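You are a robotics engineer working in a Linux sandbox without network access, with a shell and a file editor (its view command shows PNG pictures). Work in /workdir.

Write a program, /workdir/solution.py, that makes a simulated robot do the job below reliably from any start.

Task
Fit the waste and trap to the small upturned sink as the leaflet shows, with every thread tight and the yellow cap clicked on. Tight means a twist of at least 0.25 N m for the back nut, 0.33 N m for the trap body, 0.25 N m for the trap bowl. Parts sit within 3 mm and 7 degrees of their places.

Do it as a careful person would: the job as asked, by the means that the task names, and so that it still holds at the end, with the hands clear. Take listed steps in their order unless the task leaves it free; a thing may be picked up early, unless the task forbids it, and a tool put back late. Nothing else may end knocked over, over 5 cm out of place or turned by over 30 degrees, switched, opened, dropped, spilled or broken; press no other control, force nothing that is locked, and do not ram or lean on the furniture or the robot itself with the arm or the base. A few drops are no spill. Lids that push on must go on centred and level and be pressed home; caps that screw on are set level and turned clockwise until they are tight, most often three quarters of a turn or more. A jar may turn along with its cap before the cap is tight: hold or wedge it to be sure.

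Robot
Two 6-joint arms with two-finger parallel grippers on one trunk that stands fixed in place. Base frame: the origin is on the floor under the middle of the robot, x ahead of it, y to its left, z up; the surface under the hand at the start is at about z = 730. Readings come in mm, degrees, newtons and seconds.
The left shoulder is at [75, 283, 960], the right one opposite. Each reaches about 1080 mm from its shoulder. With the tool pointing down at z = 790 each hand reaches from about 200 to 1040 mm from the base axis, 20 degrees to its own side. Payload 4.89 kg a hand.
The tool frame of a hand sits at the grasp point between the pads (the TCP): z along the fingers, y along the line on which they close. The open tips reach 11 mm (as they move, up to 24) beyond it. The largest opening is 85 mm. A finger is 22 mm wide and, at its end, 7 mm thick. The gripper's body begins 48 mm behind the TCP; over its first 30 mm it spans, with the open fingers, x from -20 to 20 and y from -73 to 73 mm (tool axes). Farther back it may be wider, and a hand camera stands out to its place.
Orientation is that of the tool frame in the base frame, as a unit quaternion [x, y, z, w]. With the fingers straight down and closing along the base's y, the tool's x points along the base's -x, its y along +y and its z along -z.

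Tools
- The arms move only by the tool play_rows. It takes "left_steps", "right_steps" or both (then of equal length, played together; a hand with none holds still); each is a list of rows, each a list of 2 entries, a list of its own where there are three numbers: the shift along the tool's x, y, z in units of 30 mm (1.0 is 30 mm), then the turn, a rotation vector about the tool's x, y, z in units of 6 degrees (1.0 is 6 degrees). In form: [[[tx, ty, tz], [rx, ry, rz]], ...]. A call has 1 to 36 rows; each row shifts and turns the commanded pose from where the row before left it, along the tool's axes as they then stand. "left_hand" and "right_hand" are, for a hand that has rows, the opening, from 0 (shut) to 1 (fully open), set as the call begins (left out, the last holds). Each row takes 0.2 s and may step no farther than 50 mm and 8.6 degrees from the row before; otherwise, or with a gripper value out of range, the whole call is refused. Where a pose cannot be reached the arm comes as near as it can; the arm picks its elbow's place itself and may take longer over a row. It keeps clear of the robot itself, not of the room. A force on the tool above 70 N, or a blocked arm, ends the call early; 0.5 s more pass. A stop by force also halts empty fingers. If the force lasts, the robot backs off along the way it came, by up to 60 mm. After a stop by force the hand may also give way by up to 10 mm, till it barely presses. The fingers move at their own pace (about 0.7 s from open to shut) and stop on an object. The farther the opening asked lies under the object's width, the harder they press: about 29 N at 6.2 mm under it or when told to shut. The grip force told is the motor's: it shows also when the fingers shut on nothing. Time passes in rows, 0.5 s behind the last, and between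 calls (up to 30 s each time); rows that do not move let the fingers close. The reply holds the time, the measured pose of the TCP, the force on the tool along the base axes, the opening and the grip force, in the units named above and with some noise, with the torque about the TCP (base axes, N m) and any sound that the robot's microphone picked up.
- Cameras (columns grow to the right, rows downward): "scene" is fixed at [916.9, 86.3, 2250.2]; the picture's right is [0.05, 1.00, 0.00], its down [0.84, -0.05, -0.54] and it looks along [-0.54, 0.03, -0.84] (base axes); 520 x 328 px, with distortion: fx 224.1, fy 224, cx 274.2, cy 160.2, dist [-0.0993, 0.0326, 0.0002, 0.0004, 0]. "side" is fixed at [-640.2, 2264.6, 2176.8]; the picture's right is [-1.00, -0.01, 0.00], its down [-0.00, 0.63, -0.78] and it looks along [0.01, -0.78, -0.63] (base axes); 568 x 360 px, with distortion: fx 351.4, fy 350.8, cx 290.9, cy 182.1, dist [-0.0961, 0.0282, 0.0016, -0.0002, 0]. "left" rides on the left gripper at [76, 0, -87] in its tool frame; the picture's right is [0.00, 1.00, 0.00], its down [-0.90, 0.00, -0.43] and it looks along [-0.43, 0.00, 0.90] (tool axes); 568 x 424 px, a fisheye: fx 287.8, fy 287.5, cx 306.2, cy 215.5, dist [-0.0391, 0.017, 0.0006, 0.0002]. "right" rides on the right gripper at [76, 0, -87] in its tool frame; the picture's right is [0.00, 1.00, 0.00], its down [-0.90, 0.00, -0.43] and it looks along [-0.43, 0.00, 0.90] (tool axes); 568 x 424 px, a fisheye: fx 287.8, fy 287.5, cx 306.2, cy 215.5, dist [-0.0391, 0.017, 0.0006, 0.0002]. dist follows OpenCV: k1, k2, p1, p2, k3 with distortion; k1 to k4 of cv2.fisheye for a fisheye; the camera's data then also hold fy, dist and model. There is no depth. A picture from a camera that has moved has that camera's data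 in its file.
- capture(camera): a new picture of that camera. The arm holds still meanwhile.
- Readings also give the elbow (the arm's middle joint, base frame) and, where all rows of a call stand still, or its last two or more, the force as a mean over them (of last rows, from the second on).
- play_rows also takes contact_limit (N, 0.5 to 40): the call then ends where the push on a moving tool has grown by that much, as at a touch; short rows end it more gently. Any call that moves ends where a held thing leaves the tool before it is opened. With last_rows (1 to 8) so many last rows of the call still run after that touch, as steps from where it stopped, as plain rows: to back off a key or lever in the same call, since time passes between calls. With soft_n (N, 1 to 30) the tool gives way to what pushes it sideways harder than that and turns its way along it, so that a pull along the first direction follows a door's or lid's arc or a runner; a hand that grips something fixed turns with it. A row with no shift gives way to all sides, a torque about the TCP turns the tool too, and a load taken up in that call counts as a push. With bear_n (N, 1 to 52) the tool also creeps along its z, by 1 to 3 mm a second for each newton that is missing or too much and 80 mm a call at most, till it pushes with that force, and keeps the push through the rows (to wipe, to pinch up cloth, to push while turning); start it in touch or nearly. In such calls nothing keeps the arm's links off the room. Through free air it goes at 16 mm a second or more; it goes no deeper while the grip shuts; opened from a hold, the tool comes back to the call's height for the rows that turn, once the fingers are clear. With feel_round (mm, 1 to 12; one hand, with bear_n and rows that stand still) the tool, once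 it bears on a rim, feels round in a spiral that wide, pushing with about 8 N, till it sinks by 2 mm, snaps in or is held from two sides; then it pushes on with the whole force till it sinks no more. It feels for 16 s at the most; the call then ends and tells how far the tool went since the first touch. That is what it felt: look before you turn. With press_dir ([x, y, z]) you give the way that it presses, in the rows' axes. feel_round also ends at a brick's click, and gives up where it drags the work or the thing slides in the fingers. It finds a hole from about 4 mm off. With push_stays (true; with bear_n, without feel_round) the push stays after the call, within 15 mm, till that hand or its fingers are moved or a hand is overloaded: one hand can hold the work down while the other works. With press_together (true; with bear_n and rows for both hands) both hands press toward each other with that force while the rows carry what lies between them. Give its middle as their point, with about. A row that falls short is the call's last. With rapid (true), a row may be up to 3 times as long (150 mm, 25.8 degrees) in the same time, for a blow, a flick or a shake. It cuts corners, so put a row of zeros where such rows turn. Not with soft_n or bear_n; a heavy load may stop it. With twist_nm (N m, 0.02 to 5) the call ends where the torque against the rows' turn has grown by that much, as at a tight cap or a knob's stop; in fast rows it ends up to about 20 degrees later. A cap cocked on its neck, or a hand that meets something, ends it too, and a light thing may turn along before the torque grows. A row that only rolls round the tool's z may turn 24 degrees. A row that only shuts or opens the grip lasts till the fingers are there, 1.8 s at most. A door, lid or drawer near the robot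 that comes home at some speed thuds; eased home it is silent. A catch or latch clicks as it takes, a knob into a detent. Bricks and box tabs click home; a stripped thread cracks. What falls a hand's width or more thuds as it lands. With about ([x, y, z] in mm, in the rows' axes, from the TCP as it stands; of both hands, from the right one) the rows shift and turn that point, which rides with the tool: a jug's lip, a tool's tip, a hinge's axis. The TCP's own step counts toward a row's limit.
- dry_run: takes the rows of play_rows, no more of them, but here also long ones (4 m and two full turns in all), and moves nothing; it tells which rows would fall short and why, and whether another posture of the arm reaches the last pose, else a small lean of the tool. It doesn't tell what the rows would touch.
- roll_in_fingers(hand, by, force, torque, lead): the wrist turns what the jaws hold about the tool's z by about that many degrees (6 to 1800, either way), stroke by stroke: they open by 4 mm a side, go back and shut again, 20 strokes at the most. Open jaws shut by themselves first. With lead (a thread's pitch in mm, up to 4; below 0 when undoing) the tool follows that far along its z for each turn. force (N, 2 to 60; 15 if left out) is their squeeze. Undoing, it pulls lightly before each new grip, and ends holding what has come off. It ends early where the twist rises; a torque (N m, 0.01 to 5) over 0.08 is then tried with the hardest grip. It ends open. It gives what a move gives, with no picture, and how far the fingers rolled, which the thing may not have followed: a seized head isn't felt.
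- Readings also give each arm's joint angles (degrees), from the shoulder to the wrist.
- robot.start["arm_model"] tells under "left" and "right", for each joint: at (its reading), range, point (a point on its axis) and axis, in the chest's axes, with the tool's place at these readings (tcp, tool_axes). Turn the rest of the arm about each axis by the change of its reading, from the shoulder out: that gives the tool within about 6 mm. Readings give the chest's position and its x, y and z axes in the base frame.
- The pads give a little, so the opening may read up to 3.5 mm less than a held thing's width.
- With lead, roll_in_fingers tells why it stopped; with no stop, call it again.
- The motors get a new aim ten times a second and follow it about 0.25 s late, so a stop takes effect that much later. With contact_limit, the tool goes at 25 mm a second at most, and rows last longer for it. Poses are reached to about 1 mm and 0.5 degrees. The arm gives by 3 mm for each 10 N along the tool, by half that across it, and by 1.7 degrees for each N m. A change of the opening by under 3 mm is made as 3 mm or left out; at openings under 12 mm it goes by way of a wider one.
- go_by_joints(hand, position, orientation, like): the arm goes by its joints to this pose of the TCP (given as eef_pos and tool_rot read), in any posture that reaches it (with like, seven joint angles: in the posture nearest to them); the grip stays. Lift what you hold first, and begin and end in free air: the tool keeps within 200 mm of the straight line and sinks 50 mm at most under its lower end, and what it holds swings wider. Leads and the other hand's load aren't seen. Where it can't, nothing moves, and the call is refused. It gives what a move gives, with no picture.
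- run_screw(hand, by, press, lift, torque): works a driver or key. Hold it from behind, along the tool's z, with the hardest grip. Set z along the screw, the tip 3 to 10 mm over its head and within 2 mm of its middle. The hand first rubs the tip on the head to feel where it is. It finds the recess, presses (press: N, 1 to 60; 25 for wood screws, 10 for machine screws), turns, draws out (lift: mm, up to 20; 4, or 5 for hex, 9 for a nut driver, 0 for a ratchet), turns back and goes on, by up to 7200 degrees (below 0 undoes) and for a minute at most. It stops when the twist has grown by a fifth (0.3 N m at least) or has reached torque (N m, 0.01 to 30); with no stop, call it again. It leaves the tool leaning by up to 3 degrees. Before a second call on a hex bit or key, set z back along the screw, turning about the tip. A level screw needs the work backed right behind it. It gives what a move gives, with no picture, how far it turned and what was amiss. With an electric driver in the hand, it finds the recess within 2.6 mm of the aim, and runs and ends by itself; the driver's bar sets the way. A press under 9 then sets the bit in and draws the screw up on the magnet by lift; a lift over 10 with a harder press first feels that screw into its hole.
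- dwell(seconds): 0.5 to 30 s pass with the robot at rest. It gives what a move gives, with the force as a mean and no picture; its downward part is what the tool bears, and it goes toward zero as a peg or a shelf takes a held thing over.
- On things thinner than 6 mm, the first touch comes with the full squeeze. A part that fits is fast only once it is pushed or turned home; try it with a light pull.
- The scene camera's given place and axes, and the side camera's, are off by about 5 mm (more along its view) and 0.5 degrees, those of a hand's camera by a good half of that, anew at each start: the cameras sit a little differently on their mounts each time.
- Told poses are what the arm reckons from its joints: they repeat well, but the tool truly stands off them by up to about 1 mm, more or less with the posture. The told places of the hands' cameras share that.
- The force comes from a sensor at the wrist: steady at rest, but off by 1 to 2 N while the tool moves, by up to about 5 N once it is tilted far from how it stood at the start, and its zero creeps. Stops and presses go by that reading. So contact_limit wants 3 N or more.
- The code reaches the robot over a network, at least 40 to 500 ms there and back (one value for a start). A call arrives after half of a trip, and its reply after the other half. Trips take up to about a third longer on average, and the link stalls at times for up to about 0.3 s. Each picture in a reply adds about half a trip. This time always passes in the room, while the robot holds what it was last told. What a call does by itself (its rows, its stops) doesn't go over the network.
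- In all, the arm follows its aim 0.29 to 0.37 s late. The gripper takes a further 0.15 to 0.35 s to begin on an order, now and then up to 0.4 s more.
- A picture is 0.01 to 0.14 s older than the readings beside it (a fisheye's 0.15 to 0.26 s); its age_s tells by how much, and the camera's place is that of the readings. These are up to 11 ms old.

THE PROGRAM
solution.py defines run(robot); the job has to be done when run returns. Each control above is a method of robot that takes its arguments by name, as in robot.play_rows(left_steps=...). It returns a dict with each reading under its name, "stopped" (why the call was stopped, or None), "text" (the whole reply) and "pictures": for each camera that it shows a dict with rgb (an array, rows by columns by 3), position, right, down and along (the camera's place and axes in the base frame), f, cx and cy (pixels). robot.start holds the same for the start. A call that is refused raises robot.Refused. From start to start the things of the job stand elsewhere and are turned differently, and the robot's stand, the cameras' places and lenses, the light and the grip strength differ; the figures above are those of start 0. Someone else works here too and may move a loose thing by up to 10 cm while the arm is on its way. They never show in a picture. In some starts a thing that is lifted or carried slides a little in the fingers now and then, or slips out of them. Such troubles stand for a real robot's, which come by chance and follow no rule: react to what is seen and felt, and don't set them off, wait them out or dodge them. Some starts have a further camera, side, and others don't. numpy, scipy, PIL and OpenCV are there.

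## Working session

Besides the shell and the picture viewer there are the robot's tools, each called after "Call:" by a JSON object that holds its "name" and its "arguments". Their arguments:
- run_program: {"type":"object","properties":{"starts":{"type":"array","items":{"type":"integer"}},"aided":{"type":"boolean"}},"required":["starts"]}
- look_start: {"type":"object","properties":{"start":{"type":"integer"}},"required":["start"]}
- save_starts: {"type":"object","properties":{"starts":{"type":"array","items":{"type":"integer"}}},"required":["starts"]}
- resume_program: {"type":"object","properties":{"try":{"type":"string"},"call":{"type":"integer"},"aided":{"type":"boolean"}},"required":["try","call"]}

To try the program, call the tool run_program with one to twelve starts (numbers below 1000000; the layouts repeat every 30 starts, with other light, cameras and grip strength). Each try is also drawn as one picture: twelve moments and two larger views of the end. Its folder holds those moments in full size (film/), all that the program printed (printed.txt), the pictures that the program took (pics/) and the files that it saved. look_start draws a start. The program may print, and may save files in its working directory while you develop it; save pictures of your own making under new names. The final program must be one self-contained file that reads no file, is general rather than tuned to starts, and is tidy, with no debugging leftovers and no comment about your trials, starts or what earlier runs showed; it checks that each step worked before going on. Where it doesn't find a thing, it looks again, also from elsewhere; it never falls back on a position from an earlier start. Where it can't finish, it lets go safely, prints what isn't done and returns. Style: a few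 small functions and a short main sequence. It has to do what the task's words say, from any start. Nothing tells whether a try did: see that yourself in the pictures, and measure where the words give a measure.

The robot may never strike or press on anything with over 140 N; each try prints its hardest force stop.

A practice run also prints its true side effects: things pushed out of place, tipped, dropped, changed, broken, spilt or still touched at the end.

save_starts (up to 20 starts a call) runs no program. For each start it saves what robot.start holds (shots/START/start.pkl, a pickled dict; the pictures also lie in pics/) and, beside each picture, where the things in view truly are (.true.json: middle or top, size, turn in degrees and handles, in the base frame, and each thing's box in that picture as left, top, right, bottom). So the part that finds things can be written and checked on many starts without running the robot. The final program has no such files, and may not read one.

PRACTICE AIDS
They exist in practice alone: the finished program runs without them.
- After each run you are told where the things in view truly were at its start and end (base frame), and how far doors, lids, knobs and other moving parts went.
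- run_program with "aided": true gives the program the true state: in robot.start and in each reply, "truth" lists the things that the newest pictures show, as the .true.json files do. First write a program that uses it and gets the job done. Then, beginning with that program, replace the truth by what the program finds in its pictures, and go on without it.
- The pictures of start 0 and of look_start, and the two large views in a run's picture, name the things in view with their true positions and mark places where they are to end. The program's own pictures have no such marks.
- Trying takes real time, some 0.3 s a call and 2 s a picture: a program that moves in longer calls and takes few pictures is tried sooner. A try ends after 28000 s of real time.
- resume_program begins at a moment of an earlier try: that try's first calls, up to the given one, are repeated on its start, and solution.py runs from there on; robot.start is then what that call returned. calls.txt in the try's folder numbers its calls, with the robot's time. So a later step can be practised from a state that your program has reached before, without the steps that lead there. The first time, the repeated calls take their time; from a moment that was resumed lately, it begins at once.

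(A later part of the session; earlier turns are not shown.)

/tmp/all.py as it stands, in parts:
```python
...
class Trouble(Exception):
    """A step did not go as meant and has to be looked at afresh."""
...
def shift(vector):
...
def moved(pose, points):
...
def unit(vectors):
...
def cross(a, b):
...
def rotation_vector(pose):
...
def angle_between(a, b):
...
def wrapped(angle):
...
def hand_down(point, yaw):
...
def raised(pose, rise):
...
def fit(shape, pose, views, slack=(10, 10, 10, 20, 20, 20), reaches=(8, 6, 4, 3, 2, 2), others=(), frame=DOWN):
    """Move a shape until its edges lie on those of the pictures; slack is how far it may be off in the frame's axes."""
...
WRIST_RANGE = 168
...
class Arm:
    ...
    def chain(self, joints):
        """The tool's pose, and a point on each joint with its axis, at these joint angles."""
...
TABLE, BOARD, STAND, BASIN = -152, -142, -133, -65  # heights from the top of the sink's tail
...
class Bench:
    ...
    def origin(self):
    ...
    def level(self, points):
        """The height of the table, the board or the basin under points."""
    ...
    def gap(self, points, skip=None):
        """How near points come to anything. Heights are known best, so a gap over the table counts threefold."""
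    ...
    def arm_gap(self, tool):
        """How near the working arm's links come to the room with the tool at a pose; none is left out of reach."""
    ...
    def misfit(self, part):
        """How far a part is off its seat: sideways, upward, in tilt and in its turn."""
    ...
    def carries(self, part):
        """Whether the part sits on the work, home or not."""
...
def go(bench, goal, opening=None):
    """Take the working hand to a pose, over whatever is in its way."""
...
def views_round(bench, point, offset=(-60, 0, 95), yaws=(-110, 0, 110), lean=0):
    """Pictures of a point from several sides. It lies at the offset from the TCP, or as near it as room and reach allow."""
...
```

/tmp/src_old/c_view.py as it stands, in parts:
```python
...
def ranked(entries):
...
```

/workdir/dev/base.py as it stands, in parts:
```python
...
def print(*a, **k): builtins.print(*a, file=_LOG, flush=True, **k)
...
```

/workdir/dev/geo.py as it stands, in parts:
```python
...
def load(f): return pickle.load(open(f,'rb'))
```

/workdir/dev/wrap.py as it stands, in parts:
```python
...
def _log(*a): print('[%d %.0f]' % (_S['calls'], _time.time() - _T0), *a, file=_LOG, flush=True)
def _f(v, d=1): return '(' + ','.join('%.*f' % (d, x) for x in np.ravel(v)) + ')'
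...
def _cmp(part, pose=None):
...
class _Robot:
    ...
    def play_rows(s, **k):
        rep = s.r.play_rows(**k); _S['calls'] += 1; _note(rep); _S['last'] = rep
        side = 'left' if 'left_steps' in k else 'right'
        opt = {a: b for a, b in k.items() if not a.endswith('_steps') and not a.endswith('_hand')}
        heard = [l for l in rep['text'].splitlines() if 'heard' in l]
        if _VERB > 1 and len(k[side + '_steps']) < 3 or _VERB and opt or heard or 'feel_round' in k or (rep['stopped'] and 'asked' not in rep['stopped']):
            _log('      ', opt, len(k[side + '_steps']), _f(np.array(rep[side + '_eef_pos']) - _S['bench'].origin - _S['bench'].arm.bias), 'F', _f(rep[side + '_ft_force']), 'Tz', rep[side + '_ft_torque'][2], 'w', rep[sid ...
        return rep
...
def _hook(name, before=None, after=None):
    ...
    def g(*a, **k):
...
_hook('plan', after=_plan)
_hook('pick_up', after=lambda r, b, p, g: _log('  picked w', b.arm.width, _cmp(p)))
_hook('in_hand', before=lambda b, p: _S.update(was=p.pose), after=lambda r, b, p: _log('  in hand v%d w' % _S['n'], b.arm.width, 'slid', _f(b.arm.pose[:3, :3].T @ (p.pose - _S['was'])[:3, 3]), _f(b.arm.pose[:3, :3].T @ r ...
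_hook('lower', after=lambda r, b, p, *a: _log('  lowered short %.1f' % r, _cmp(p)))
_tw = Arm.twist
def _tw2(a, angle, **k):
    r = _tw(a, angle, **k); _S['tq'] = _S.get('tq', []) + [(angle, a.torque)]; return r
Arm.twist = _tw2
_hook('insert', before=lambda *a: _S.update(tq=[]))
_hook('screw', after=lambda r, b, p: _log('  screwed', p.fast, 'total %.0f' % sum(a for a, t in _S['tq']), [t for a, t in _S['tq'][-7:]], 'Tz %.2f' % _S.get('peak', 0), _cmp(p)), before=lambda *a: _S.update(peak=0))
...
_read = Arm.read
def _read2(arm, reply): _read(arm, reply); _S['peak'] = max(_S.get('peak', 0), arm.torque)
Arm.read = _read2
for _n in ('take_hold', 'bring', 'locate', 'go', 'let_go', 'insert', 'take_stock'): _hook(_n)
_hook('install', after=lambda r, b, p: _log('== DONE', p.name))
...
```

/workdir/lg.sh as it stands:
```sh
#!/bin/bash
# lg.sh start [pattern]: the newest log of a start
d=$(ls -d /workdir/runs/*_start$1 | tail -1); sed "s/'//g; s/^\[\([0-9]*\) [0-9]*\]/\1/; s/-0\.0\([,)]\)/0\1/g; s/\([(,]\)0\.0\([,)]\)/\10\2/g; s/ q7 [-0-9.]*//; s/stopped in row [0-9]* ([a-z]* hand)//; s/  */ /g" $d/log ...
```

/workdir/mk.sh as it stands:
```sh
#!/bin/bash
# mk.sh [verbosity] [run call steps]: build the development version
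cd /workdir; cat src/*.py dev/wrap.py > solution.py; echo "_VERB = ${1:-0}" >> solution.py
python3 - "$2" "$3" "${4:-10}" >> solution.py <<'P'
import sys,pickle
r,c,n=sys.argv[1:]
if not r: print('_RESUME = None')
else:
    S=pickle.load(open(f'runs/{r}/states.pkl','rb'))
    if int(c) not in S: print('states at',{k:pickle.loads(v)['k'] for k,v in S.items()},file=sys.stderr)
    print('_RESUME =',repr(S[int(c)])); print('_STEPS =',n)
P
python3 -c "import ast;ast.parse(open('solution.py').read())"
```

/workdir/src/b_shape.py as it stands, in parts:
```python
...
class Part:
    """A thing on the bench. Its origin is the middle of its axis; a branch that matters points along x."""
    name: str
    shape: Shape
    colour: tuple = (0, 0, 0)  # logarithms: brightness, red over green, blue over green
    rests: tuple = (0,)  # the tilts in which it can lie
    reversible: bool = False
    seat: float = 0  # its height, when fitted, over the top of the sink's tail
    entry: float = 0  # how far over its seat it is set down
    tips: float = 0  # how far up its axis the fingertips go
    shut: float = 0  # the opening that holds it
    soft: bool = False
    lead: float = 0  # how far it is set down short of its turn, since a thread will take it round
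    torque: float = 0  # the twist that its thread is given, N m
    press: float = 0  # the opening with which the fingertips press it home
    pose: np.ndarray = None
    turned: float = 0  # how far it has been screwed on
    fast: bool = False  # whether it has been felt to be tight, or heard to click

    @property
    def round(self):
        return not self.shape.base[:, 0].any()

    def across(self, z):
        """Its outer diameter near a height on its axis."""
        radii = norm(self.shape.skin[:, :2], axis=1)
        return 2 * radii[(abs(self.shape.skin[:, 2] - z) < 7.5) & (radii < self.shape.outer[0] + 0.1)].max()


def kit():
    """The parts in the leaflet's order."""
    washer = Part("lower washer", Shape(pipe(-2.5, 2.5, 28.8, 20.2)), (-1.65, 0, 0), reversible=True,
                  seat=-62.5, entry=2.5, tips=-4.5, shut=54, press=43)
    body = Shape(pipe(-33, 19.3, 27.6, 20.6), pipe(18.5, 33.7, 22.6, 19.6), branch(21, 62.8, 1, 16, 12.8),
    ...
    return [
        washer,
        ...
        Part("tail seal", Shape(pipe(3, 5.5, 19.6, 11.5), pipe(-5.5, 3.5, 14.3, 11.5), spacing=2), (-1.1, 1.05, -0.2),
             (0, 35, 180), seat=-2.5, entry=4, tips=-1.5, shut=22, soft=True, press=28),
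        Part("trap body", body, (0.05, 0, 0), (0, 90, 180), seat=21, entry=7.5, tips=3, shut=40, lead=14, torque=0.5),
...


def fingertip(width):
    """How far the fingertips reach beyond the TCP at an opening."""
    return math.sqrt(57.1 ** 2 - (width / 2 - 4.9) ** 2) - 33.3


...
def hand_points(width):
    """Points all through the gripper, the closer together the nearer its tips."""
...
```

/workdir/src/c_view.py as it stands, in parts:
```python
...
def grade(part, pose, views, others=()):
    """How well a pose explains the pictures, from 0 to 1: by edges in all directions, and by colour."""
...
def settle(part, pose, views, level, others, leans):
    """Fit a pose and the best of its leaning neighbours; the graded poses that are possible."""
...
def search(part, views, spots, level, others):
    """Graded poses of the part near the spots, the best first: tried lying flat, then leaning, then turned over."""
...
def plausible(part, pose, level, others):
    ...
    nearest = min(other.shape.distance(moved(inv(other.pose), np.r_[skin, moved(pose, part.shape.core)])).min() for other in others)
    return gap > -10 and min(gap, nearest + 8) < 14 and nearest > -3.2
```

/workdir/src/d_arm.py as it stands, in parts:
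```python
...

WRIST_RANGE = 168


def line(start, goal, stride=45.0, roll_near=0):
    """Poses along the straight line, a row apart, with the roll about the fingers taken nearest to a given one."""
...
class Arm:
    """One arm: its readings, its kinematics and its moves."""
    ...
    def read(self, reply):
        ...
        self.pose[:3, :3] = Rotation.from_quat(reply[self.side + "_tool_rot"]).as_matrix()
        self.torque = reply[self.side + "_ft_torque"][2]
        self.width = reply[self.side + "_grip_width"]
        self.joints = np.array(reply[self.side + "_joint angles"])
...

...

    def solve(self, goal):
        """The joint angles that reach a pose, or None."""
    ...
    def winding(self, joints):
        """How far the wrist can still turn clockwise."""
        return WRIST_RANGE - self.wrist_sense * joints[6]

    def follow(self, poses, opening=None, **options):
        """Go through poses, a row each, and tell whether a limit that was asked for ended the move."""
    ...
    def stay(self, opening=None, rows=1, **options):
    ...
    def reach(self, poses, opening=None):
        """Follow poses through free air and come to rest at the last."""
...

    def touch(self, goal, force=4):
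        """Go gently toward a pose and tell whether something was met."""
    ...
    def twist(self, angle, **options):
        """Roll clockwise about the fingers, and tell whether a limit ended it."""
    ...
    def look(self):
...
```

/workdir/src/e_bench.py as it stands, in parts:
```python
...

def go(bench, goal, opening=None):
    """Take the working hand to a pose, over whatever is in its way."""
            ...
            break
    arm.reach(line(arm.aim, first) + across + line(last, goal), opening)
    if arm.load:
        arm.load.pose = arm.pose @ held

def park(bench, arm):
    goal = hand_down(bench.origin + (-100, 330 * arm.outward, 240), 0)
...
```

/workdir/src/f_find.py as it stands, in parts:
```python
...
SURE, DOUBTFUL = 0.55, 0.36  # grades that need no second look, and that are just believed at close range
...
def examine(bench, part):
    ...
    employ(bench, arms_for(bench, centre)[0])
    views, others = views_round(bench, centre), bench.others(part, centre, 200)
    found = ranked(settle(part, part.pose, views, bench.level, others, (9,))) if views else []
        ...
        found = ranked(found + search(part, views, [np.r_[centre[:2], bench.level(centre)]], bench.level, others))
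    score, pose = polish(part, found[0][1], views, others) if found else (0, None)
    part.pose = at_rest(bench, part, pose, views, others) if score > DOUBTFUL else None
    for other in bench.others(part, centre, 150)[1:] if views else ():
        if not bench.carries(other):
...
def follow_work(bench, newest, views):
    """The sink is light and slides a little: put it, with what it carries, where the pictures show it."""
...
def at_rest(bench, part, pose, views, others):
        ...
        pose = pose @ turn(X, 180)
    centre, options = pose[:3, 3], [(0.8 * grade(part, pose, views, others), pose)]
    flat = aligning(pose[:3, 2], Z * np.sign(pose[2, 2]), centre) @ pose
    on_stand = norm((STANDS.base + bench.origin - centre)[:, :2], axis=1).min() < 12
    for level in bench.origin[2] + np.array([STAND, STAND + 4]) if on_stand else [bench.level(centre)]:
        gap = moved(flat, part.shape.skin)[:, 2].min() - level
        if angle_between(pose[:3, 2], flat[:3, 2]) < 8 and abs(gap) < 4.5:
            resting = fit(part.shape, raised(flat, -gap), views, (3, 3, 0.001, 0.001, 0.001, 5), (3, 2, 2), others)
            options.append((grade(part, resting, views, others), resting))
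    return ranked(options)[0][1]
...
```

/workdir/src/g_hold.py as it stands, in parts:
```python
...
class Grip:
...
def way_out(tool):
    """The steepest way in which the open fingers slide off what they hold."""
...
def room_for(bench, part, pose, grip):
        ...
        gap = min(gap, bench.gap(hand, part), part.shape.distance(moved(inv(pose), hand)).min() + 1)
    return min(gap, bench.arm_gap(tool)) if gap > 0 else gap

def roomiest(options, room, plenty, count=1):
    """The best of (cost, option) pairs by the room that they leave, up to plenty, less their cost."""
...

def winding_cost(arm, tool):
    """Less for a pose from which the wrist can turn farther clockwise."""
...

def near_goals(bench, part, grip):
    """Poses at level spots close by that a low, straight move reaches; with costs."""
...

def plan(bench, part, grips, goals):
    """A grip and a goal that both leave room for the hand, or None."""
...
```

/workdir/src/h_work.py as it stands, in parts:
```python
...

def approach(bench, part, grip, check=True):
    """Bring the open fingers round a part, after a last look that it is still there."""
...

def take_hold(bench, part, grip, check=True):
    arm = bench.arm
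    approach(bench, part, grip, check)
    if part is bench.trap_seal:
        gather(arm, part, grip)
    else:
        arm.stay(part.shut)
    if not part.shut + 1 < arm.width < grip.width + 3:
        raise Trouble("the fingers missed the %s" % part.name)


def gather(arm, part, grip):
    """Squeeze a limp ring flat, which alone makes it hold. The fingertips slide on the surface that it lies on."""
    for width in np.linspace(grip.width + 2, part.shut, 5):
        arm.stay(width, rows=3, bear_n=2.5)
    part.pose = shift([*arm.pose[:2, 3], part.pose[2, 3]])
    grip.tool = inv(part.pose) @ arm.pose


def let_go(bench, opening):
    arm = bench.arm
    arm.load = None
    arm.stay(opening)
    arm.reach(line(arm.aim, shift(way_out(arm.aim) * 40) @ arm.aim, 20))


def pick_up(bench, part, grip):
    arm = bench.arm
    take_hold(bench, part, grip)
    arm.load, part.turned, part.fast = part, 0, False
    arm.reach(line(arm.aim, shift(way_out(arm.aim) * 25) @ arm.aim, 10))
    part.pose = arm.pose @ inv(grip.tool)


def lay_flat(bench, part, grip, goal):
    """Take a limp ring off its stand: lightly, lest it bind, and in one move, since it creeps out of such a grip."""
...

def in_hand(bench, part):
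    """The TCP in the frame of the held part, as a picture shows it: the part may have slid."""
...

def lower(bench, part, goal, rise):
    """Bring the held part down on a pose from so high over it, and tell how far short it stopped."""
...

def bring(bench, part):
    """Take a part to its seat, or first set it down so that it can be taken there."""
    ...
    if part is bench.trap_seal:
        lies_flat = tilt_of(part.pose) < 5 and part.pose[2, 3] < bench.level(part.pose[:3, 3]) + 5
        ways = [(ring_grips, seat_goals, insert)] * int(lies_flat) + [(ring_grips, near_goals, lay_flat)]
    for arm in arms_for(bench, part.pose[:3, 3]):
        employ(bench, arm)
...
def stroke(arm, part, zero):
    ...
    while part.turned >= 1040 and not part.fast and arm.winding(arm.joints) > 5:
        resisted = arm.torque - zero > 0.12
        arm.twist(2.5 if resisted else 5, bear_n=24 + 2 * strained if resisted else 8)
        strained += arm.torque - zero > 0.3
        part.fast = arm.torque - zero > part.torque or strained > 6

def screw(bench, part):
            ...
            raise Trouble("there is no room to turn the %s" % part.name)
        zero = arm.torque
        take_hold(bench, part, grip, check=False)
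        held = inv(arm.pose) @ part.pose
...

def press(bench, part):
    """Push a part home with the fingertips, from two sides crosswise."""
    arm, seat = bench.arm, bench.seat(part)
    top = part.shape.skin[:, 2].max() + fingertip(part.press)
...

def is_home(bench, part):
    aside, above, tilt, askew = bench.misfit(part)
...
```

View /tmp/a.png

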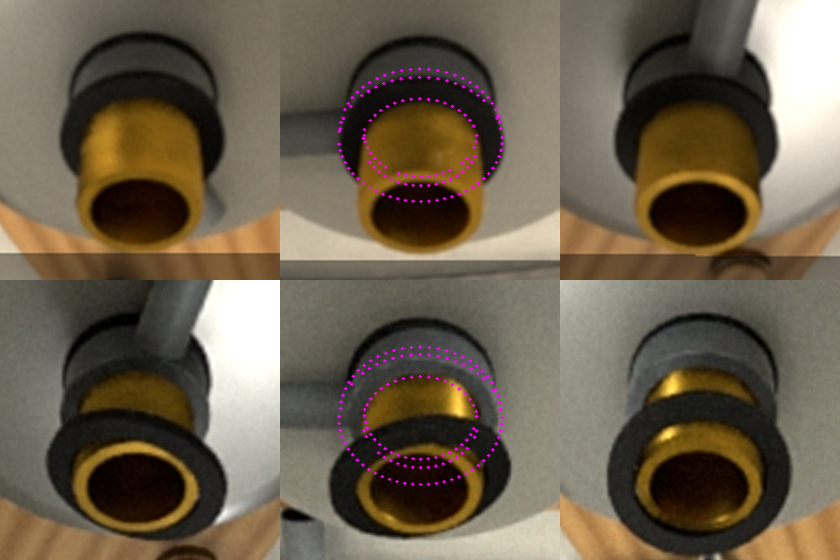

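```bash
cd /workdir && python3 - <<'E'
def sub(f, a, b):
    s = open(f).read(); assert s.count(a) == 1, (f, a, s.count(a)); open(f, 'w').write(s.replace(a, b))
def cut(f, a, b, new):
    s = open(f).read(); i = s.index(a); j = s.index(b, i); open(f, 'w').write(s[:i] + new + s[j:])
B='src/b_shape.py'; D='src/d_arm.py'; G='src/g_hold.py'; H='src/h_work.py'; F='src/f_find.py'; W='dev/wrap.py'
sub(B, "** 2) - 33.3", "** 2) - 32.7")
sub(D, '''        self.torque = reply[self.side + "_ft_torque"][2]
''', '''        self.force, self.torque = np.array(reply[self.side + "_ft_force"]), np.array(reply[self.side + "_ft_torque"])
''')
s = open(H).read().replace("arm.torque - zero", "arm.torque[2] - zero").replace("zero = arm.torque\n", "zero = arm.torque[2]\n"); open(H, 'w').write(s)
s = open(W).read().replace("(angle, a.torque)", "(angle, float(a.torque[2]))").replace("arm.torque)", "arm.torque[2])"); open(W, 'w').write(s)
cut(G, 'def near_goals', 'def plan', '')
cut(H, 'def approach', 'def let_go', '''def take_hold(bench, part, grip, check=True):
    """Close the fingers on a part, after a last look that it is still there."""
    arm, tool = bench.arm, part.pose @ grip.tool
    above = shift(way_out(tool) * 40) @ tool
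    go(bench, above, grip.opening)
    if check and grade(part, part.pose, [arm.look()], bench.others(part, tool[:3, 3], 200)) < 0.12:
        raise Trouble("the %s is no longer there" % part.name)
    arm.reach(line(arm.aim, above))
    if arm.touch(tool, 6):
        raise Trouble("the fingers met something at the %s" % part.name)
    if part is bench.trap_seal:
        gather(bench, part, grip)
    arm.stay(part.shut)
    if not part.shut + 1 < arm.width < grip.width + 3:
        raise Trouble("the fingers missed the %s" % part.name)


def gather(bench, part, grip):
    """Make ready to squeeze a limp ring flat, which alone makes it hold.

    It is eased off its stand, on which it would bind; lying flat, it is swept together by the fingertips.
    """
    arm, floor = bench.arm, bench.level(part.pose[:3, 3])
    if part.pose[2, 3] > floor + 5:
        arm.stay(grip.width - 2.5)
        arm.follow([raised(arm.aim, max(floor, bench.origin[2] + BOARD) + 16 + fingertip(grip.width) - arm.pose[2, 3])])
        arm.stay(part.shut)
    else:
        for width in np.linspace(grip.width + 2, part.shut, 5):
            arm.stay(width, rows=3, bear_n=2.5)
    part.pose = shift(arm.pose[:3, 3] - Z * (fingertip(arm.width) - 2.5))
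    grip.tool = inv(part.pose) @ arm.pose


''')
cut(H, 'def lay_flat', 'def in_hand', '')
cut(H, 'def lower', 'def bring', '''def hover(bench, part, goal, rise):
    """Bring the held part so high over a pose; the result is the TCP in the part's frame."""
    arm = bench.arm
    go(bench, raised(goal, rise) @ inv(part.pose) @ arm.pose)
    held = in_hand(bench, part)
    arm.reach(line(arm.aim, raised(goal, rise) @ held))
    return held


def set_down(bench, part, grip, goal):
    pick_up(bench, part, grip)
    held = hover(bench, part, goal, 15)
    bench.arm.touch(raised(goal, -2.5) @ held)
    part.pose = bench.arm.pose @ inv(held)
    let_go(bench, grip.opening)


def find_mouth(arm, tool, lever):
    """Ease a held ring onto a post that it meets with the TCP at a pose, and tell how far it had to be moved over.

    Where it bears on the post's rim, the torque tells on which side. The rim lies by the lever under the TCP.
    """
    over = np.zeros(3)
    for _ in range(6):
        arm.reach(line(arm.aim, shift(over + 2 * Z) @ tool, 5))
        force, torque = arm.force, arm.torque
        for depth in (1, 2.3, 3.6):
            arm.reach([shift(over - depth * Z) @ tool])
            if arm.force[2] - force[2] > 1.5:
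                break
        else:
            break
        over = over + 0.8 * unit(cross(Z, arm.torque - torque + cross(Z * lever / 1000, arm.force - force)))
    return over


def insert(bench, part, grip, goal):
    """Set a part on the work; start its thread, or click it on."""
    arm, centre = bench.arm, goal[:3, 3]
    work = np.vstack([moved(other.pose, other.shape.skin) for other in bench.others(part, centre, 130)])
    mouth = work[norm((work - centre)[:, :2], axis=1) < part.shape.outer[0] + 4, 2].max()
    rise = max(mouth - moved(goal, part.shape.skin)[:, 2].min(), 0)
    pick_up(bench, part, grip)
    held = hover(bench, part, goal, rise + 14)
    tool = goal @ held
    if part.shape.inner[0] > 20 and not part.soft:
        tool = shift(find_mouth(arm, raised(tool, rise), tool[2, 3] + rise - mouth)) @ tool
    arm.touch(raised(tool, -2.5))
    if (arm.pose - tool)[2, 3] > 3.5 and not part.rubber:
        arm.stay(rows=2, bear_n=8, feel_round=4)
    if part.torque:
        arm.stay(rows=2, bear_n=8)
        part.turned = min(arm.winding(arm.joints), 120)
        arm.twist(part.turned, bear_n=8, twist_nm=0.3)
    if part is bench.cap:
        arm.heard = ""
        arm.stay(rows=4, bear_n=20)
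        part.fast = "snap" in arm.heard
    if not part.rubber:
        arm.stay(rows=2, bear_n=1)
    part.pose = bench.seat(part) if part.soft else arm.pose @ inv(held)
    let_go(bench, grip.opening)


''')
sub(H, "    part.pose = bench.seat(part) if part.soft else arm.pose @ inv(held)\n", "    part.pose = bench.seat(part) if part.rubber else arm.pose @ inv(held)\n")
cut(H, "        lies_flat =", "    for arm in arms_for", "        ways = [(ring_grips, seat_goals, insert)]\n")
sub(B, "    soft: bool = False\n", "    rubber: bool = False\n    soft: bool = False  # whether the grip squashes it\n")
sub(B, "tips=-4.5, shut=54, press=43", "tips=-4.5, shut=54, rubber=True, press=43")
s = open(B).read().replace("soft=True", "rubber=True, soft=True"); open(B, 'w').write(s)
cut(H, 'def press', 'def is_home', '''def centre_ring(bench, part):
    """Push the low side of a cocked ring in against the neck, so that its high side can slip off the neck's rim."""
    arm, lean = bench.arm, part.pose[:3, 2]
    yaw = wrapped(2 * math.degrees(math.atan2(lean[1], lean[0])) + 180) / 2
    tool = hand_down(bench.seat(part)[:3, 3] + Z * (fingertip(56) - 1), yaw)
    go(bench, raised(tool, 40), 76)
    arm.touch(tool)
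    for width in (66, 61, 56.5, 70):
        arm.stay(width)
    arm.reach(line(arm.aim, raised(tool, 40)))


def press(bench, part):
    """Push a part home with the fingertips, one of them on its high side."""
    arm, seat = bench.arm, bench.seat(part)
    top = part.shape.skin[:, 2].max() + fingertip(part.press)
    grips = (Grip(hand_down(Z * top, spin), part.press, part.press) for spin in range(0, 360, 15))
    options = [(-20 * abs((seat @ grip.tool)[:3, 1] @ part.pose[:3, 2]) + (seat @ grip.tool)[0, 0], grip) for grip in grips]
    arm.heard = ""
    for grip in roomiest(options, lambda grip: bench.gap(moved(raised(seat, 4) @ grip.tool, hand_points(part.press)), part), 1):
        tool = seat @ grip.tool
        go(bench, raised(tool, (part.pose - seat)[2, 3] + 20), part.press)
        arm.touch(raised(tool, -2))
        arm.stay(rows=3, bear_n=6 if part.press else 20)
        arm.reach(line(arm.aim, raised(arm.aim, 15), 8))
    part.pose, part.fast = seat, "snap" in arm.heard


''')
sub(H, '''            else:
                press(bench, part)
''', '''            elif part is bench.trap_seal and bench.misfit(part)[0] > 2:
                centre_ring(bench, part)
            else:
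                press(bench, part)
''')
cut(F, '    views, others = views_round(bench, centre)', '    score, pose = polish', '''    views, starts = views_round(bench, centre), [part.pose]
    if not views:
        part.pose = None
        return False
    if bench.carries(part):
        follow_work(bench, part, views)
        starts += [raised(bench.seat(part), rise) for rise in range(0, 20 + max(0, round(-part.seat)), 15)]
    others = bench.others(part, centre, 200)
    found = ranked(entry for start in starts for entry in settle(part, start, views, bench.level, others, (9, 20)))
    if not (bench.carries(part) and found and found[0][0] > DOUBTFUL):
        found = ranked(found + search(part, views, [np.r_[centre[:2], bench.level(centre)]], bench.level, others))
''')
sub(F, "for other in bench.others(part, centre, 150)[1:] if views else ():", "for other in bench.others(part, centre, 150)[1:]:")
sub('src/c_view.py', '''    return gap > -10 and''', '''    taken = any(other.shape is part.shape and norm((other.pose - pose)[:3, 3]) < 10 for other in others)
    return not taken and gap > -10 and''')
sub(G, "    return min(gap, bench.arm_gap(tool)) if gap > 0 else gap", "    return min(gap, *(bench.arm_gap(shift(way_out(tool) * back) @ tool) for back in (0, 50))) if gap > 0 else gap")
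cut(W, "_hook('lower'", "_tw = ", '''_hook('find_mouth', after=lambda r, arm, *a: _log('  mouth', _f(r[:2])))
def _lg(b, o):
    a = b.arm
    if a.load: _log('  letting go', _cmp(a.load), 'w', a.width)
_hook('let_go', before=_lg)
_hook('centre_ring', after=lambda r, b, p: _log('  centred'))
_hook('gather', after=lambda r, b, p, g: _log('  gathered', b.arm.width, _cmp(p)))
_reach = Arm.reach
def _reach2(a, poses, opening=None):
    q = a.joints
    try: _reach(a, poses, opening)
    except Trouble as e:
        if 'short' in str(e): _log('  SHORT', a.side, 'from q', _f(q, 0), 'at q', _f(a.joints, 0), _f(a.pose[:3, 3], 0), 'goal', _f(poses[-1][:3, 3], 0), 'rot', _f(rotation_vector(inv(a.pose) @ poses[-1]), 0), 'qgoal', a.solve(poses[-1]), len(poses), _S['last']['text'].splitlines()[0][:300], _S['last']['text'].splitlines()[-1][:300])
        raise
    if _VERB > 1 and len(poses) == 1: _log('        F', _f(a.force), 'T', _f(a.torque, 2), 'e', _f((a.pose - poses[-1])[:3, 3]))
Arm.reach = _reach2
''')
sub(W, "if _VERB > 1 and len(k", "if _VERB > 2 and len(k")
sub(W, "'let_go', 'insert'", "'insert'")
E
./lg.sh 1 . 130 | sed -n '/DONE tail/,$p' | head -12; ./mk.sh 0
```

```text
265 == DONE tail seal
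272 examine trap body v88 0.62 (-144.1,-300.3,-112.8) t90 y-71 err(1.0,-0.4,1.0) tt90 ty-90 
272 plan seat_goals none
272 plan table_goals open 58 room 7.5 tilt 45 yaw 2 -> (-110,-260,-109) tilt 45 yaw -0 room 7.5
278 {} 4 (-194.1,-296.6,-76.0) F (3.9,-1.7,-2.1) Tz 0.11 w 38.2 : the held 
278 !! TROUBLE in pick_up : the held thing left the tool; the commanded pose is now the measured one
286 examine trap body v92 0.23 NONE 
292 survey trap body v93 0.62 (-140.1,-299.5,-111.6) t90 y-70 err(1.0,0.4,2.2) tt90 ty-90
298 examine trap body v98 0.63 (-140.5,-299.5,-112.4) t90 y-70 err(0.7,0.4,1.4) tt90 ty-90 
298 plan seat_goals none
298 plan table_goals open 58 room 7.5 tilt 46 yaw 2 -> (-110,-260,-109) tilt 45 yaw -0 room 7.5
304 {} 4 (-190.1,-296.1,-77.8) F (3.3,-2.1,-1.8) Tz 0.16 w 38.5 : the held 
```

```bash
cd /workdir && python3 - <<'E'
import pickle
for s in (2,13,27,7,24,15,3,14,26,1,9):
    S=pickle.load(open(f'runs/040_start{s}/states.pkl','rb')); seen={}
    for k,v in S.items(): seen.setdefault(pickle.loads(v)['k'],k)
    print(s,seen)
E
./mk.sh 2 040_start15 123 1
```

```text
2 {0: 72, 1: 97, 2: 121, 3: 145, 4: 218, 5: 241, 6: 337, 7: 382}
13 {0: 72, 1: 97, 2: 121, 3: 145, 4: 222, 5: 245, 6: 351, 7: 378}
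27 {0: 62, 1: 90, 2: 139, 3: 163, 4: 235, 5: 258, 6: 371, 7: 398}
7 {0: 72, 1: 97, 2: 121, 3: 145, 4: 215, 5: 238, 6: 354, 7: 399}
24 {0: 68, 1: 96, 2: 120, 3: 144, 4: 218, 5: 241}
15 {0: 74, 1: 99, 2: 123}
3 {0: 68, 1: 96, 2: 123}
14 {0: 74, 1: 99, 2: 123}
26 {0: 62, 1: 87, 2: 111}
1 {0: 68, 1: 96, 2: 142, 3: 166, 4: 242, 5: 265}
9 {0: 72, 1: 109, 2: 133, 3: 160, 4: 237, 5: 277, 6: 392}
```

Call:
{"name": "resume_program", "arguments": {"try": "runs/040_start15", "call": 123, "aided": true}}

```text
start 15: the program ran to its end; ended at 376 s after 30 calls; force stops 0; side effects: none; picture: runs/041_start15/film.png
truly, at the start (base frame, mm): rubber washer middle [470.0, 220.0, 751.0], turned -90.0 degrees; overflow collar middle [581.0, 220.0, 751.0], turned 0.0 degrees; rubber washer middle [470.0, 305.0, 751.0], turned -90.0 degrees; tail seal middle [676.0, 223.0, 745.0], turned 93.0 degrees; dip tube middle [473.0, -347.0, 744.0], turned -2.0 degrees; trap seal middle [670.0, -150.0, 751.0], turned -90.0 degrees; back nut middle [571.0, 400.0, 737.0], turned 32.0 degrees; trap body middle [470.0, -190.0, 773.0], turned -90.0 degrees; trap bowl middle [594.0, -312.0, 759.0], turned -176.0 degrees; blanking cap middle [762.0, -196.0, 739.0], turned -91.0 degrees; small upturned sink middle [570.0, 35.0, 811.0], turned -90.0 degrees; wooden parts board middle [570.0, 35.0, 742.0], turned -90.0 degrees
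truly, at the end (base frame, mm): rubber washer middle [570.0, 35.0, 847.0], turned -149.0 degrees; overflow collar middle [571.0, 19.0, 834.0], turned -88.0 degrees; rubber washer middle [570.0, 35.0, 820.0], turned -75.0 degrees; tail seal middle [676.0, 223.0, 745.0], turned 93.0 degrees; dip tube middle [473.0, -347.0, 744.0], turned -2.0 degrees; trap seal middle [670.0, -150.0, 751.0], turned -90.0 degrees; back nut middle [571.0, 400.0, 737.0], turned 32.0 degrees; trap body middle [470.0, -190.0, 773.0], turned -90.0 degrees; trap bowl middle [594.0, -312.0, 759.0], turned -176.0 degrees; blanking cap middle [762.0, -196.0, 739.0], turned -91.0 degrees
```

```bash
cd /workdir && ./lg.sh 15 . 150 | head -50
```

```text
130 examine upper washer v3 0.61 (-100.1,184.9,-128.8) t0 err(0.8,0.6,1.5) tt0 
130 plan seat_goals open 73 room 3.0 tilt 0 yaw 14 -> (0,0,-35) tilt 0 yaw -45 room 2.2
133 F (-0.1,0,-0.1) T (0.01,-0.04,0.01) e (-0.3,0.5,0.7)
134 {contact_limit: 6} 9 (-100.2,184.4,-114.5) F (0,0.5,0.2) Tz 0.01 w 73.2 
136 picked w 58.0 (-100.3,184.4,-104.4) t1 err(0.6,1.0,-1.1) tt3
138 in hand v5 w 58.0 slid (-0.1,0,-0.5) (0,-1.0,0) (-0.5,0,17.9) t1 err(0.4,0.6,0.2) tt4
139 F (0.3,0.4,-0.4) T (-0.07,0.03,-0.02) e (-0.4,0.2,0.6)
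141 F (-0.3,0,-0.1) T (0.01,-0.05,0.01) e (-0.4,0.6,0)
142 F (-0.6,0.7,0) T (-0.09,-0.11,0.03) e (0.3,0.2,-0.1)
143 F (-0.4,0.5,0) T (-0.07,-0.07,0.02) e (0.4,0.1,0.1)
143 mouth (0,0.0)
144 {contact_limit: 4} 8 (0.4,-0.3,-17.5) F (-0.2,0.4,-0.2) Tz 0.0 w 58.0 : the force 
144 letting go (0.1,0,-35.0) t0 err(0.9,0.7,-3.7) tt3 w 58.0
152 work moved (0.2,0.2) err (1.1,0.9) sinkyaw -90 collar -87.7 true -88
152 work moved (0.1,0) err (1.2,0.9) sinkyaw -90 collar -87.8 true -88
152 examine upper washer v8 0.55 (0.1,0,-33.2) t1 err(1.0,0.6,1.1) tt0 mis(0.3,1.8,0.8,0)
152 == DONE upper washer
153 END robot time 376.4
```

```bash
cd /workdir && ./mk.sh 0 && cat >> solution.py <<'E'
_inst = install
def install(b, p):
    raise Trouble('enough')
_ts = take_stock
def take_stock(b):
    try: _ts(b)
    except Trouble: pass
    a = b.arm
    for name, f in (('still1', lambda: a.stay()), ('still5', lambda: a.stay(rows=5)), ('dwell', lambda: a.read(a.robot.r.dwell(seconds=1)))):
        T = []
        for i in range(12): f(); T.append(np.r_[a.force, a.torque])
        _log(name, _f(np.std(T, 0), 3))
    _log(a.robot.r.dwell(seconds=1)['text'][-900:])
E
```

```text
(no output)
```

Call:
{"name": "run_program", "arguments": {"starts": [16]}}

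```text
start 16: the program ran to its end; ended at 171 s after 85 calls; force stops 0; side effects: none; picture: runs/042_start16/film.png
truly, at the start (base frame, mm): rubber washer middle [520.0, 220.0, 751.0], turned -90.0 degrees; overflow collar middle [631.0, 220.0, 751.0], turned 0.0 degrees; rubber washer middle [520.0, 305.0, 751.0], turned -90.0 degrees; tail seal middle [763.0, 205.0, 745.0], turned -147.0 degrees; dip tube middle [586.0, -322.0, 765.0], turned -79.0 degrees; trap seal middle [720.0, -150.0, 751.0], turned -90.0 degrees; back nut middle [562.0, 399.0, 737.0], turned -103.0 degrees; trap body middle [471.0, -152.0, 766.0], turned -17.0 degrees; trap bowl middle [625.0, -150.0, 764.0], turned -90.0 degrees; blanking cap middle [675.0, -321.0, 739.0], turned -170.0 degrees; small upturned sink middle [620.0, 35.0, 811.0], turned -90.0 degrees; wooden parts board middle [620.0, 35.0, 742.0], turned -90.0 degrees
truly, at the end (base frame, mm): rubber washer middle [520.0, 220.0, 751.0], turned -90.0 degrees; overflow collar middle [631.0, 220.0, 751.0], turned 0.0 degrees; rubber washer middle [520.0, 305.0, 751.0], turned -90.0 degrees; tail seal middle [763.0, 205.0, 745.0], turned -147.0 degrees; dip tube middle [586.0, -322.0, 765.0], turned -79.0 degrees; trap seal middle [720.0, -150.0, 751.0], turned -90.0 degrees; back nut middle [562.0, 399.0, 737.0], turned -103.0 degrees; trap body middle [471.0, -152.0, 766.0], turned -17.0 degrees; trap bowl middle [625.0, -150.0, 764.0], turned -90.0 degrees; blanking cap middle [675.0, -321.0, 739.0], turned -170.0 degrees; small upturned sink middle [620.0, 35.0, 811.0], turned -90.0 degrees; wooden parts board middle [620.0, 35.0, 742.0], turned -90.0 degrees; waste leaflet middle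 [944.0, 78.0, 863.0], turned -79.0 degrees
Not fitted: lower washer, overflow collar, upper washer, back nut, tail seal, trap body, dip tube, trap seal, trap bowl, yellow cap (enough).
```

```bash
cd /workdir && ./lg.sh 16 . 700 | grep -v survey | head -30; python3 -c "
import pickle,glob
s=pickle.load(open(glob.glob('shots/*/start.pkl')[0],'rb')); print(s['arm_model']['right']['range'], s['arm_model']['right']['axis'])"
```

```text
23 cal 10 start (-1.2,-0.9,-2.5) (620.2,34.9,881.5) mount (-3.1,1.8,-1.4) grade 0.65 []
47 SHORT right from q (32,60,0,24,55,99,164) at q (32,67,0,2,41,99,164) (630,46,1012) goal (620,35,1042) rot (-10,29,-39) qgoal [ 28.37120095 31.04666393 0. 64.88534467 95.94309086
 90.00211966 118.36546765] 12 time_s: 115.0 chest axes: [[1.0, 0.0, 0.0], [0.0, 1.0, 0.0], [0.0, 0.0, 1.0]]
47 !! TROUBLE in go the right arm fell short
59 still1 (0.149,0.152,0.152,0.022,0.021,0.010)
71 still5 (0.155,0.064,0.114,0.012,0.018,0.011)
71 dwell (0.076,0.132,0.155,0.024,0.008,0.010)
71 time_s: 169.8
left_eef_pos: [519.9, 365.2, 1121.3]
left_tool_rot: [0.002, 1.0, -0.001, 0.003]
left_ft_force: [0.4, 0.1, -0.6]
left_mean force: [0.13, 0.26, -0.36]
left_ft_torque: [0.0, 0.06, 0.01]
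left_grip_width: 85.2
left_grasp_force: 0.1
left_joint angles: [-10.1, -6.7, 0.0, 99.6, 93.2, 89.8, -10.3]
left_elbow: [11.8, 404.0, 1381.9]
right_eef_pos: [629.8, 46.2, 1011.4]
right_tool_rot: [0.875, 0.409, -0.233, 0.11]
right_ft_force: [0.4, 0.0, 0.9]
right_mean force: [0.36, -0.18, 0.78]
right_ft_torque: [0.04, 0.02, 0.01]
right_grip_width: 85.2
right_grasp_force: 0.1
right_joint angles: [31.8, 66.6, 0.0, 2.3, 40.5, 99.0, 164.0]
right_elbow: [387.9, -208.9, 1127.9]
chest position: [0.0, 0.1, 960.0]
chest axes: [[1.0, 0.0, 0.0], [0.0, 1.0, 0.0], [0.0, 0.0, 1.0]]
72 SHORT right from q (32,67,0,2,40,99,164) at q (32,67,0,1,40,99,164) (629,45,1017) goal (520,-295,1122) rot (-33,16,-126) qgoal [-1.14488157 -4.5758078 0. 97.50408582 92.93752898 90.00231505
 -1.15057101] 24 time_s: 170.8 chest axes: [[1.0, 0.0, 0.0], [0.0, 1.0, 0.0], [0.0, 0.0, 1.0]]
[[-170.0, 170.0], [-95.0, 112.0], [0.0, 0.0], [2.0, 164.0], [-66.0, 273.0], [-170.0, 170.0], [-175.0, 175.0]] [[0.0, 0.0, 1.0], [-0.2282, 0.9736, 0.0], [0.0, 0.0, 0.0], [-0.2282, 0.9736, 0.0], [0.2282, -0.9736, 0.0], [-0.9736, -0.2282, -0.0003], [-0.0005, 0.0034, -1.0]]
```

```bash
cd /workdir && for s in 1 7 9 27 13 2; do echo "# $s"; sed "s/'//g" runs/040_start$s/log.txt | sed -n '/DONE tail/,/DONE trap body/p' | grep -E "picked|TROUBLE|plan table|in hand|screwed" | sed -E 's/^\[([0-9]*) [0-9]*\] */\1 /; s/stopped in row.*hand\)//; s/table_goals//' | cut -c1-130 | head -9; done
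```

```text
# 1
272 plan  open 58 room 7.5 tilt 45 yaw 2 -> (-110,-260,-109) tilt 45 yaw -0 room 7.5
278 !! TROUBLE in pick_up : the held thing left the tool; the commanded pose is now the measured one
298 plan  open 58 room 7.5 tilt 46 yaw 2 -> (-110,-260,-109) tilt 45 yaw -0 room 7.5
304 !! TROUBLE in pick_up : the held thing left the tool; the commanded pose is now the measured one
324 plan  open 58 room 7.5 tilt 46 yaw 23 -> (-110,-260,-109) tilt 45 yaw -0 room 7.5
324 !! TROUBLE in go a pose is out of the right arms reach
332 plan  open 58 room 7.5 tilt 46 yaw 23 -> (-110,-260,-109) tilt 45 yaw -0 room 7.5
332 !! TROUBLE in go a pose is out of the right arms reach
340 plan  open 58 room 7.5 tilt 46 yaw 23 -> (-110,-260,-109) tilt 45 yaw -0 room 7.5
# 7
245 plan  open 58 room 7.4 tilt 35 yaw -29 -> (-110,-220,-109) tilt 55 yaw -30 room 7.4
251 picked w 48.0 (-122.8,-216.3,-87.2) t90 y78 err(0.2,0.1,2.1) tt90 ty60
253 in hand v82 w 48.0 slid (-0.6,0.0,0.2) (0.0,0.2,0.8) (-109.6,-220.4,-93.9) t1 y74 err(-1.0,0.6,-0.8) tt0 ty74
269 picked w 54.9 (-108.8,-220.4,-83.8) t0 y75 err(-0.1,0.7,0.3) tt0 ty75
271 in hand v87 w 54.9 slid (-0.2,-0.0,0.4) (-0.0,0.4,-0.9) (-2.0,1.4,50.7) t0 y-73 err(-0.4,-2.3,-0.1) tt0 ty-73
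348 screwed True total 1098 [0.07, 0.16, 0.19, 0.29, 0.41, 0.43, 0.59] Tz 0.59 (-0.8,1.3,18.1) t0 y-92 err(0.7,-0.3,-2.8) tt0 ty-8
# 9
284 plan  open 53 room 3.2 tilt 44 yaw 43 -> (-70,-200,-109) tilt 55 yaw 30 room 3.2
290 picked w 47.2 (-59.4,-208.4,-90.2) t90 y-21 err(0.8,-1.7,1.6) tt90 ty-40
292 in hand v92 w 47.2 slid (1.3,0.0,0.3) (0.0,0.8,1.0) (-70.5,-200.6,-93.2) t1 y-16 err(2.0,0.2,0.5) tt1 ty-15
308 picked w 54.8 (-72.6,-199.7,-83.3) t0 y-15 err(-0.1,-1.0,0.4) tt0 ty-15
310 in hand v97 w 54.8 slid (0.5,-0.0,-0.7) (-0.0,0.5,-0.1) (-4.2,2.8,52.8) t1 y-76 err(0.3,0.5,1.6) tt0 ty-76
386 screwed True total 1098 [0.03, 0.12, 0.18, 0.22, 0.33, 0.45, 0.78] Tz 0.78 (-2.6,3.2,18.0) t0 y-93 err(0.7,0.0,-3.3) tt0 ty-92
# 27
265 plan  open 58 room 7.4 tilt 37 yaw 47 -> (-90,-280,-109) tilt 55 yaw 30 room 7.4
271 picked w 47.6 (-82.5,-308.8,-88.9) t91 y-21 err(1.1,-0.1,1.2) tt90 ty-40
273 in hand v87 w 47.6 slid (0.3,0.0,0.2) (0.0,0.4,0.0) (-89.7,-280.0,-93.7) t0 y-30 err(2.5,1.4,1.1) tt2 ty-30
289 picked w 54.7 (-91.6,-281.5,-84.7) t0 y-30 err(1.6,1.0,-0.9) tt0 ty-30
291 in hand v92 w 54.7 slid (-0.4,-0.0,-1.1) (0.0,-0.5,-0.9) (-1.1,1.3,53.1) t1 y-75 err(0.8,1.0,-0.0) tt0 ty-75
365 screwed True total 1095 [0.06, 0.05, 0.12, 0.23, 0.3, 0.43, 0.54] Tz 0.54 (-0.9,0.4,18.8) t0 y-91 err(1.7,0.1,-2.3) tt0 ty-90
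# 13
252 plan  open 58 room 7.5 tilt 28 yaw 51 -> (-70,-280,-109) tilt 45 yaw 90 room 7.5
258 picked w 47.5 (-100.3,-329.4,-90.5) t73 y172 err(-0.1,0.4,1.0) tt73 ty149
260 in hand v82 w 47.5 slid (-0.0,0.0,0.3) (-0.0,0.6,1.5) (-69.0,-279.9,-93.7) t1 y-151 err(0.6,-0.7,-0.8) tt1 ty-151
276 picked w 54.7 (-70.7,-281.0,-84.3) t0 y-150 err(-1.1,-0.7,-0.4) tt0 ty-150
278 in hand v87 w 54.7 slid (0.5,0.0,-0.8) (0.0,-0.7,0.9) (-1.1,0.3,53.0) t1 y-80 err(0.6,-1.1,0.9) tt0 ty-79
345 screwed True total 1098 [0.0, 0.15, 0.21, 0.24, 0.32, 0.47, 0.77] Tz 0.77 (0.2,1.2,18.1) t0 y-97 err(0.7,1.8,-3.0) tt0 ty-94
# 2
254 picked w 54.8 (-99.7,-227.3,-84.8) t0 y-90 err(-0.6,0.4,-0.7) tt0 ty-90
256 in hand v82 w 54.8 slid (0.1,0.0,-0.6) (-0.0,-0.5,0.3) (-0.7,0.9,52.2) t0 y-76 err(-0.3,0.5,0.3) tt0 ty-76
331 screwed True total 1095 [-0.01, 0.04, 0.07, 0.09, 0.27, 0.28, 0.54] Tz 0.54 (-4.4,1.3,19.9) t0 y-90 err(-0.3,0.0,-1.0) tt0 ty-
```

```bash
cd /workdir && cat > dev/ed.py <<'E'
def sub(f, a, b):
    s = open(f).read(); assert s.count(a) == 1, (f, a, s.count(a)); open(f, 'w').write(s.replace(a, b))
def cut(f, a, b, new):
    s = open(f).read(); i = s.index(a); j = s.index(b, i) if b else len(s); open(f, 'w').write(s[:i] + new + s[j:])
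A, B, C, D, E, F, G, H = ('/workdir/src/%s.py' % n for n in 'a_pose b_shape c_view d_arm e_bench f_find g_hold h_work'.split())
W = '/workdir/dev/wrap.py'
E
cd dev && python3 - <<'E'
from ed import *
cut(D, '    def solve(self', '    def winding', '''    def solve(self, goal, margin=1.0):
        """The joint angles that reach a pose with a margin to the arm's limits, or None."""
        joints = self.model["at"].copy()
        for _ in range(40):
            tool, points, axes = self.chain(joints)
            spin = np.radians(rotation_vector(goal @ inv(tool)))
            error = np.r_[(goal[:3, 3] - tool[:3, 3]) / 300, spin]
            if norm(error) < 2e-3:
                joints[6] = wrapped(joints[6])
                low, high = self.model["range"][:6].T
                inside = np.all((joints[:6] >= np.minimum(low + 4, 0)) & (joints[:6] <= np.maximum(high - 4, 0)))
                off_shoulder = norm((points[6] - points[0])[:2]) > 222 + 10 * margin
                bent = joints[3] > 16 + 16 * margin
                return joints if inside and off_shoulder and bent and abs(joints[6]) < 174 - 6 * margin else None
            jacobian = np.hstack([cross(axes, tool[:3, 3] - points) / 300, axes]).T
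            step = np.degrees(np.linalg.solve(jacobian.T @ jacobian + 1e-3 * np.eye(7), jacobian.T @ error))
            step[:6] /= max(1, abs(step[:6]).max() / 20)
            joints += step
        return None

''')
sub(D, "WRIST_RANGE = 168\n\n\n", "")
sub(D, "return WRIST_RANGE - self", "return 168 - self")
sub(D, "    def touch(self", '''    def wrench(self):
        """Force and torque at rest, as the mean of a few readings."""
        readings = []
        for _ in range(3):
            self.stay()
            readings.append([self.force, self.torque])
        return np.mean(readings, 0)

    def touch(self''')
cut(E, 'def go(bench', 'def park', '''def routes(arm, goal, winding):
    """Paths to a pose at which the wrist has this winding: ever higher, straight or by way of an upright hand."""
    now = arm.winding(arm.joints)
    for height in min(arm.aim[2, 3], goal[2, 3]) + np.arange(0, 480, 20):
        first, last = (raised(pose, max(height - pose[2, 3], 0)) for pose in (arm.aim, goal))
        yield first, line(first, last, roll_near=now - winding), last
        middle = 0.35 * (first + last)[:3, 3] + 0.3 * np.array([500, 283 * arm.outward, max(first[2, 3], last[2, 3])])
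        middle = hand_down(middle, 0)
        between = arm.winding(arm.solve(middle, 0) if arm.solve(middle, 0) is not None else arm.joints)
        yield first, line(first, middle, roll_near=now - between) + line(middle, last, roll_near=between - winding), last


def go(bench, goal, opening=None):
    """Take the working hand to a pose, over whatever is in its way and within its reach."""
    arm = bench.arm
    joints = arm.solve(goal, 0)
    if joints is None:
        raise Trouble("a pose is out of the %s arm's reach" % arm.side)
    points = np.vstack([hand_points(round(width)) for width in (arm.width, opening or arm.width)])
    held = arm.load and inv(arm.pose) @ arm.load.pose
    if arm.load:
        points = np.vstack([points, moved(held, arm.load.shape.skin)])
    clear = (route for route in routes(arm, goal, arm.winding(joints))
             if all(bench.gap(moved(pose, points), arm.load) > 12 for pose in [route[0]] + route[1]))
    clear = list(islice(clear, 1)), clear
    if not clear[0]:
        raise Trouble("there is no way for the %s arm" % arm.side)
    within = (route for route in chain(clear[0], islice(clear[1], 8)) if all(arm.solve(pose, 0) is not None for pose in route[1]))
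    first, across, last = next(within, clear[0][0])
    arm.reach(line(arm.aim, first) + across + line(last, goal), opening)
    if arm.load:
        arm.load.pose = arm.pose @ held


''')
cut(E, "    clear = (route for", "    arm.reach(line(arm.aim, first)", '''    clear = []
    for first, across, last in routes(arm, goal, arm.winding(joints)):
        if len(clear) < 8 and all(bench.gap(moved(pose, points), arm.load) > 12 for pose in [first] + across):
            clear.append((sum(arm.solve(pose, 0) is None for pose in across), line(arm.aim, first) + across + line(last, goal)))
            if clear[-1][0] == 0:
                break
    if not clear:
        raise Trouble("there is no way for the %s arm" % arm.side)
''')
sub(E, "    arm.reach(line(arm.aim, first) + across + line(last, goal), opening)\n", "    arm.reach(min(clear, key=lambda entry: entry[0])[1], opening)\n")
cut(E, "        middle = 0.35", "        yield first, line(first, middle", '''        middle = (first + last)[:3, 3] / 2
        middle = hand_down(0.7 * middle + 0.3 * np.array([500, 283 * arm.outward, middle[2]]), 0)
''')
sub(E, "roll_near=now - between) + line(middle, last, roll_near=between - winding)", "roll_near=now - 168) + line(middle, last, roll_near=168 - winding)")
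cut(H, "        force, torque = arm.force", "    return over", '''        free = arm.force[2]
        for depth in (1, 2.3, 3.6):
            if arm.force[2] - free < 3.5:
                arm.reach([shift(over - depth * Z) @ tool])
        if arm.force[2] - free < 1.3:
            break
        bearing = arm.wrench()
        arm.reach([shift(over + 3 * Z) @ tool])
        force, torque = bearing - arm.wrench()
        over = over + 0.8 * unit(cross(Z, torque + cross(Z * lever / 1000, force)))
''')
sub(H, "arm.twist(2.5 if resisted else 5, bear_n=24 + 2 * strained if resisted else 8)", "arm.twist(1.5 if strained else 2.5 if resisted else 5, bear_n=24 + 2 * strained if resisted else 8)")
sub(H, "strained > 6", "strained > 8")
sub(F, "for level in bench.origin[2] + np.array([STAND, STAND + 4]) if on_stand else [bench.level(centre)]:\n        gap = moved(flat, part.shape.skin)[:, 2].min() - level\n        if angle_between(pose[:3, 2], flat[:3, 2]) < 8 and abs(gap) < 4.5:\n            resting = fit(part.shape, raised(flat, -gap), views, (3, 3, 0.001, 0.001, 0.001, 5), (3, 2, 2), others)\n            options.append((grade(part, resting, views, others), resting))",
 "level = bench.origin[2] + STAND + 4 * (not part.rubber) if on_stand else bench.level(centre)\n    gap = (pose - bench.seat(part))[2, 3] if bench.carries(part) else moved(flat, part.shape.skin)[:, 2].min() - level\n    if angle_between(pose[:3, 2], flat[:3, 2]) < 8 and abs(gap) < (2.5 if bench.carries(part) else 4.5):\n        resting = fit(part.shape, raised(flat, -gap), views, (3, 3, 0.001, 0.001, 0.001, 5), (3, 2, 2), others)\n        options.append((grade(part, resting, views, others), resting))")
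sub(F, "0.8 * grade(part, pose", "0.75 * grade(part, pose")
sub(W, "_hook('pick_up'", "_hook('take_hold', after=lambda r, b, p, g, **k: _VERB and _log('  hold w', b.arm.width, _f(g.tool[:3, 3]), _f(g.tool[:3, 2], 2)))\n_hook('pick_up'")
sub(W, "('take_hold', 'bring'", "('bring'")
sub(W, "def _reach2(a, poses, opening=None):", "_wr = Arm.wrench\ndef _wr2(a):\n    r = _wr(a); _S['wr'] = _S.get('wr', []) + [r]\n    if len(_S['wr']) % 2 == 0: d = _S['wr'][-2] - r; _log('    bears', _f(d[0]), _f(d[1], 2))\n    return r\nArm.wrench = _wr2\ndef _reach2(a, poses, opening=None):")
E
cd .. && ./mk.sh 1 040_start1 265 5
```

```text
(no output)
```

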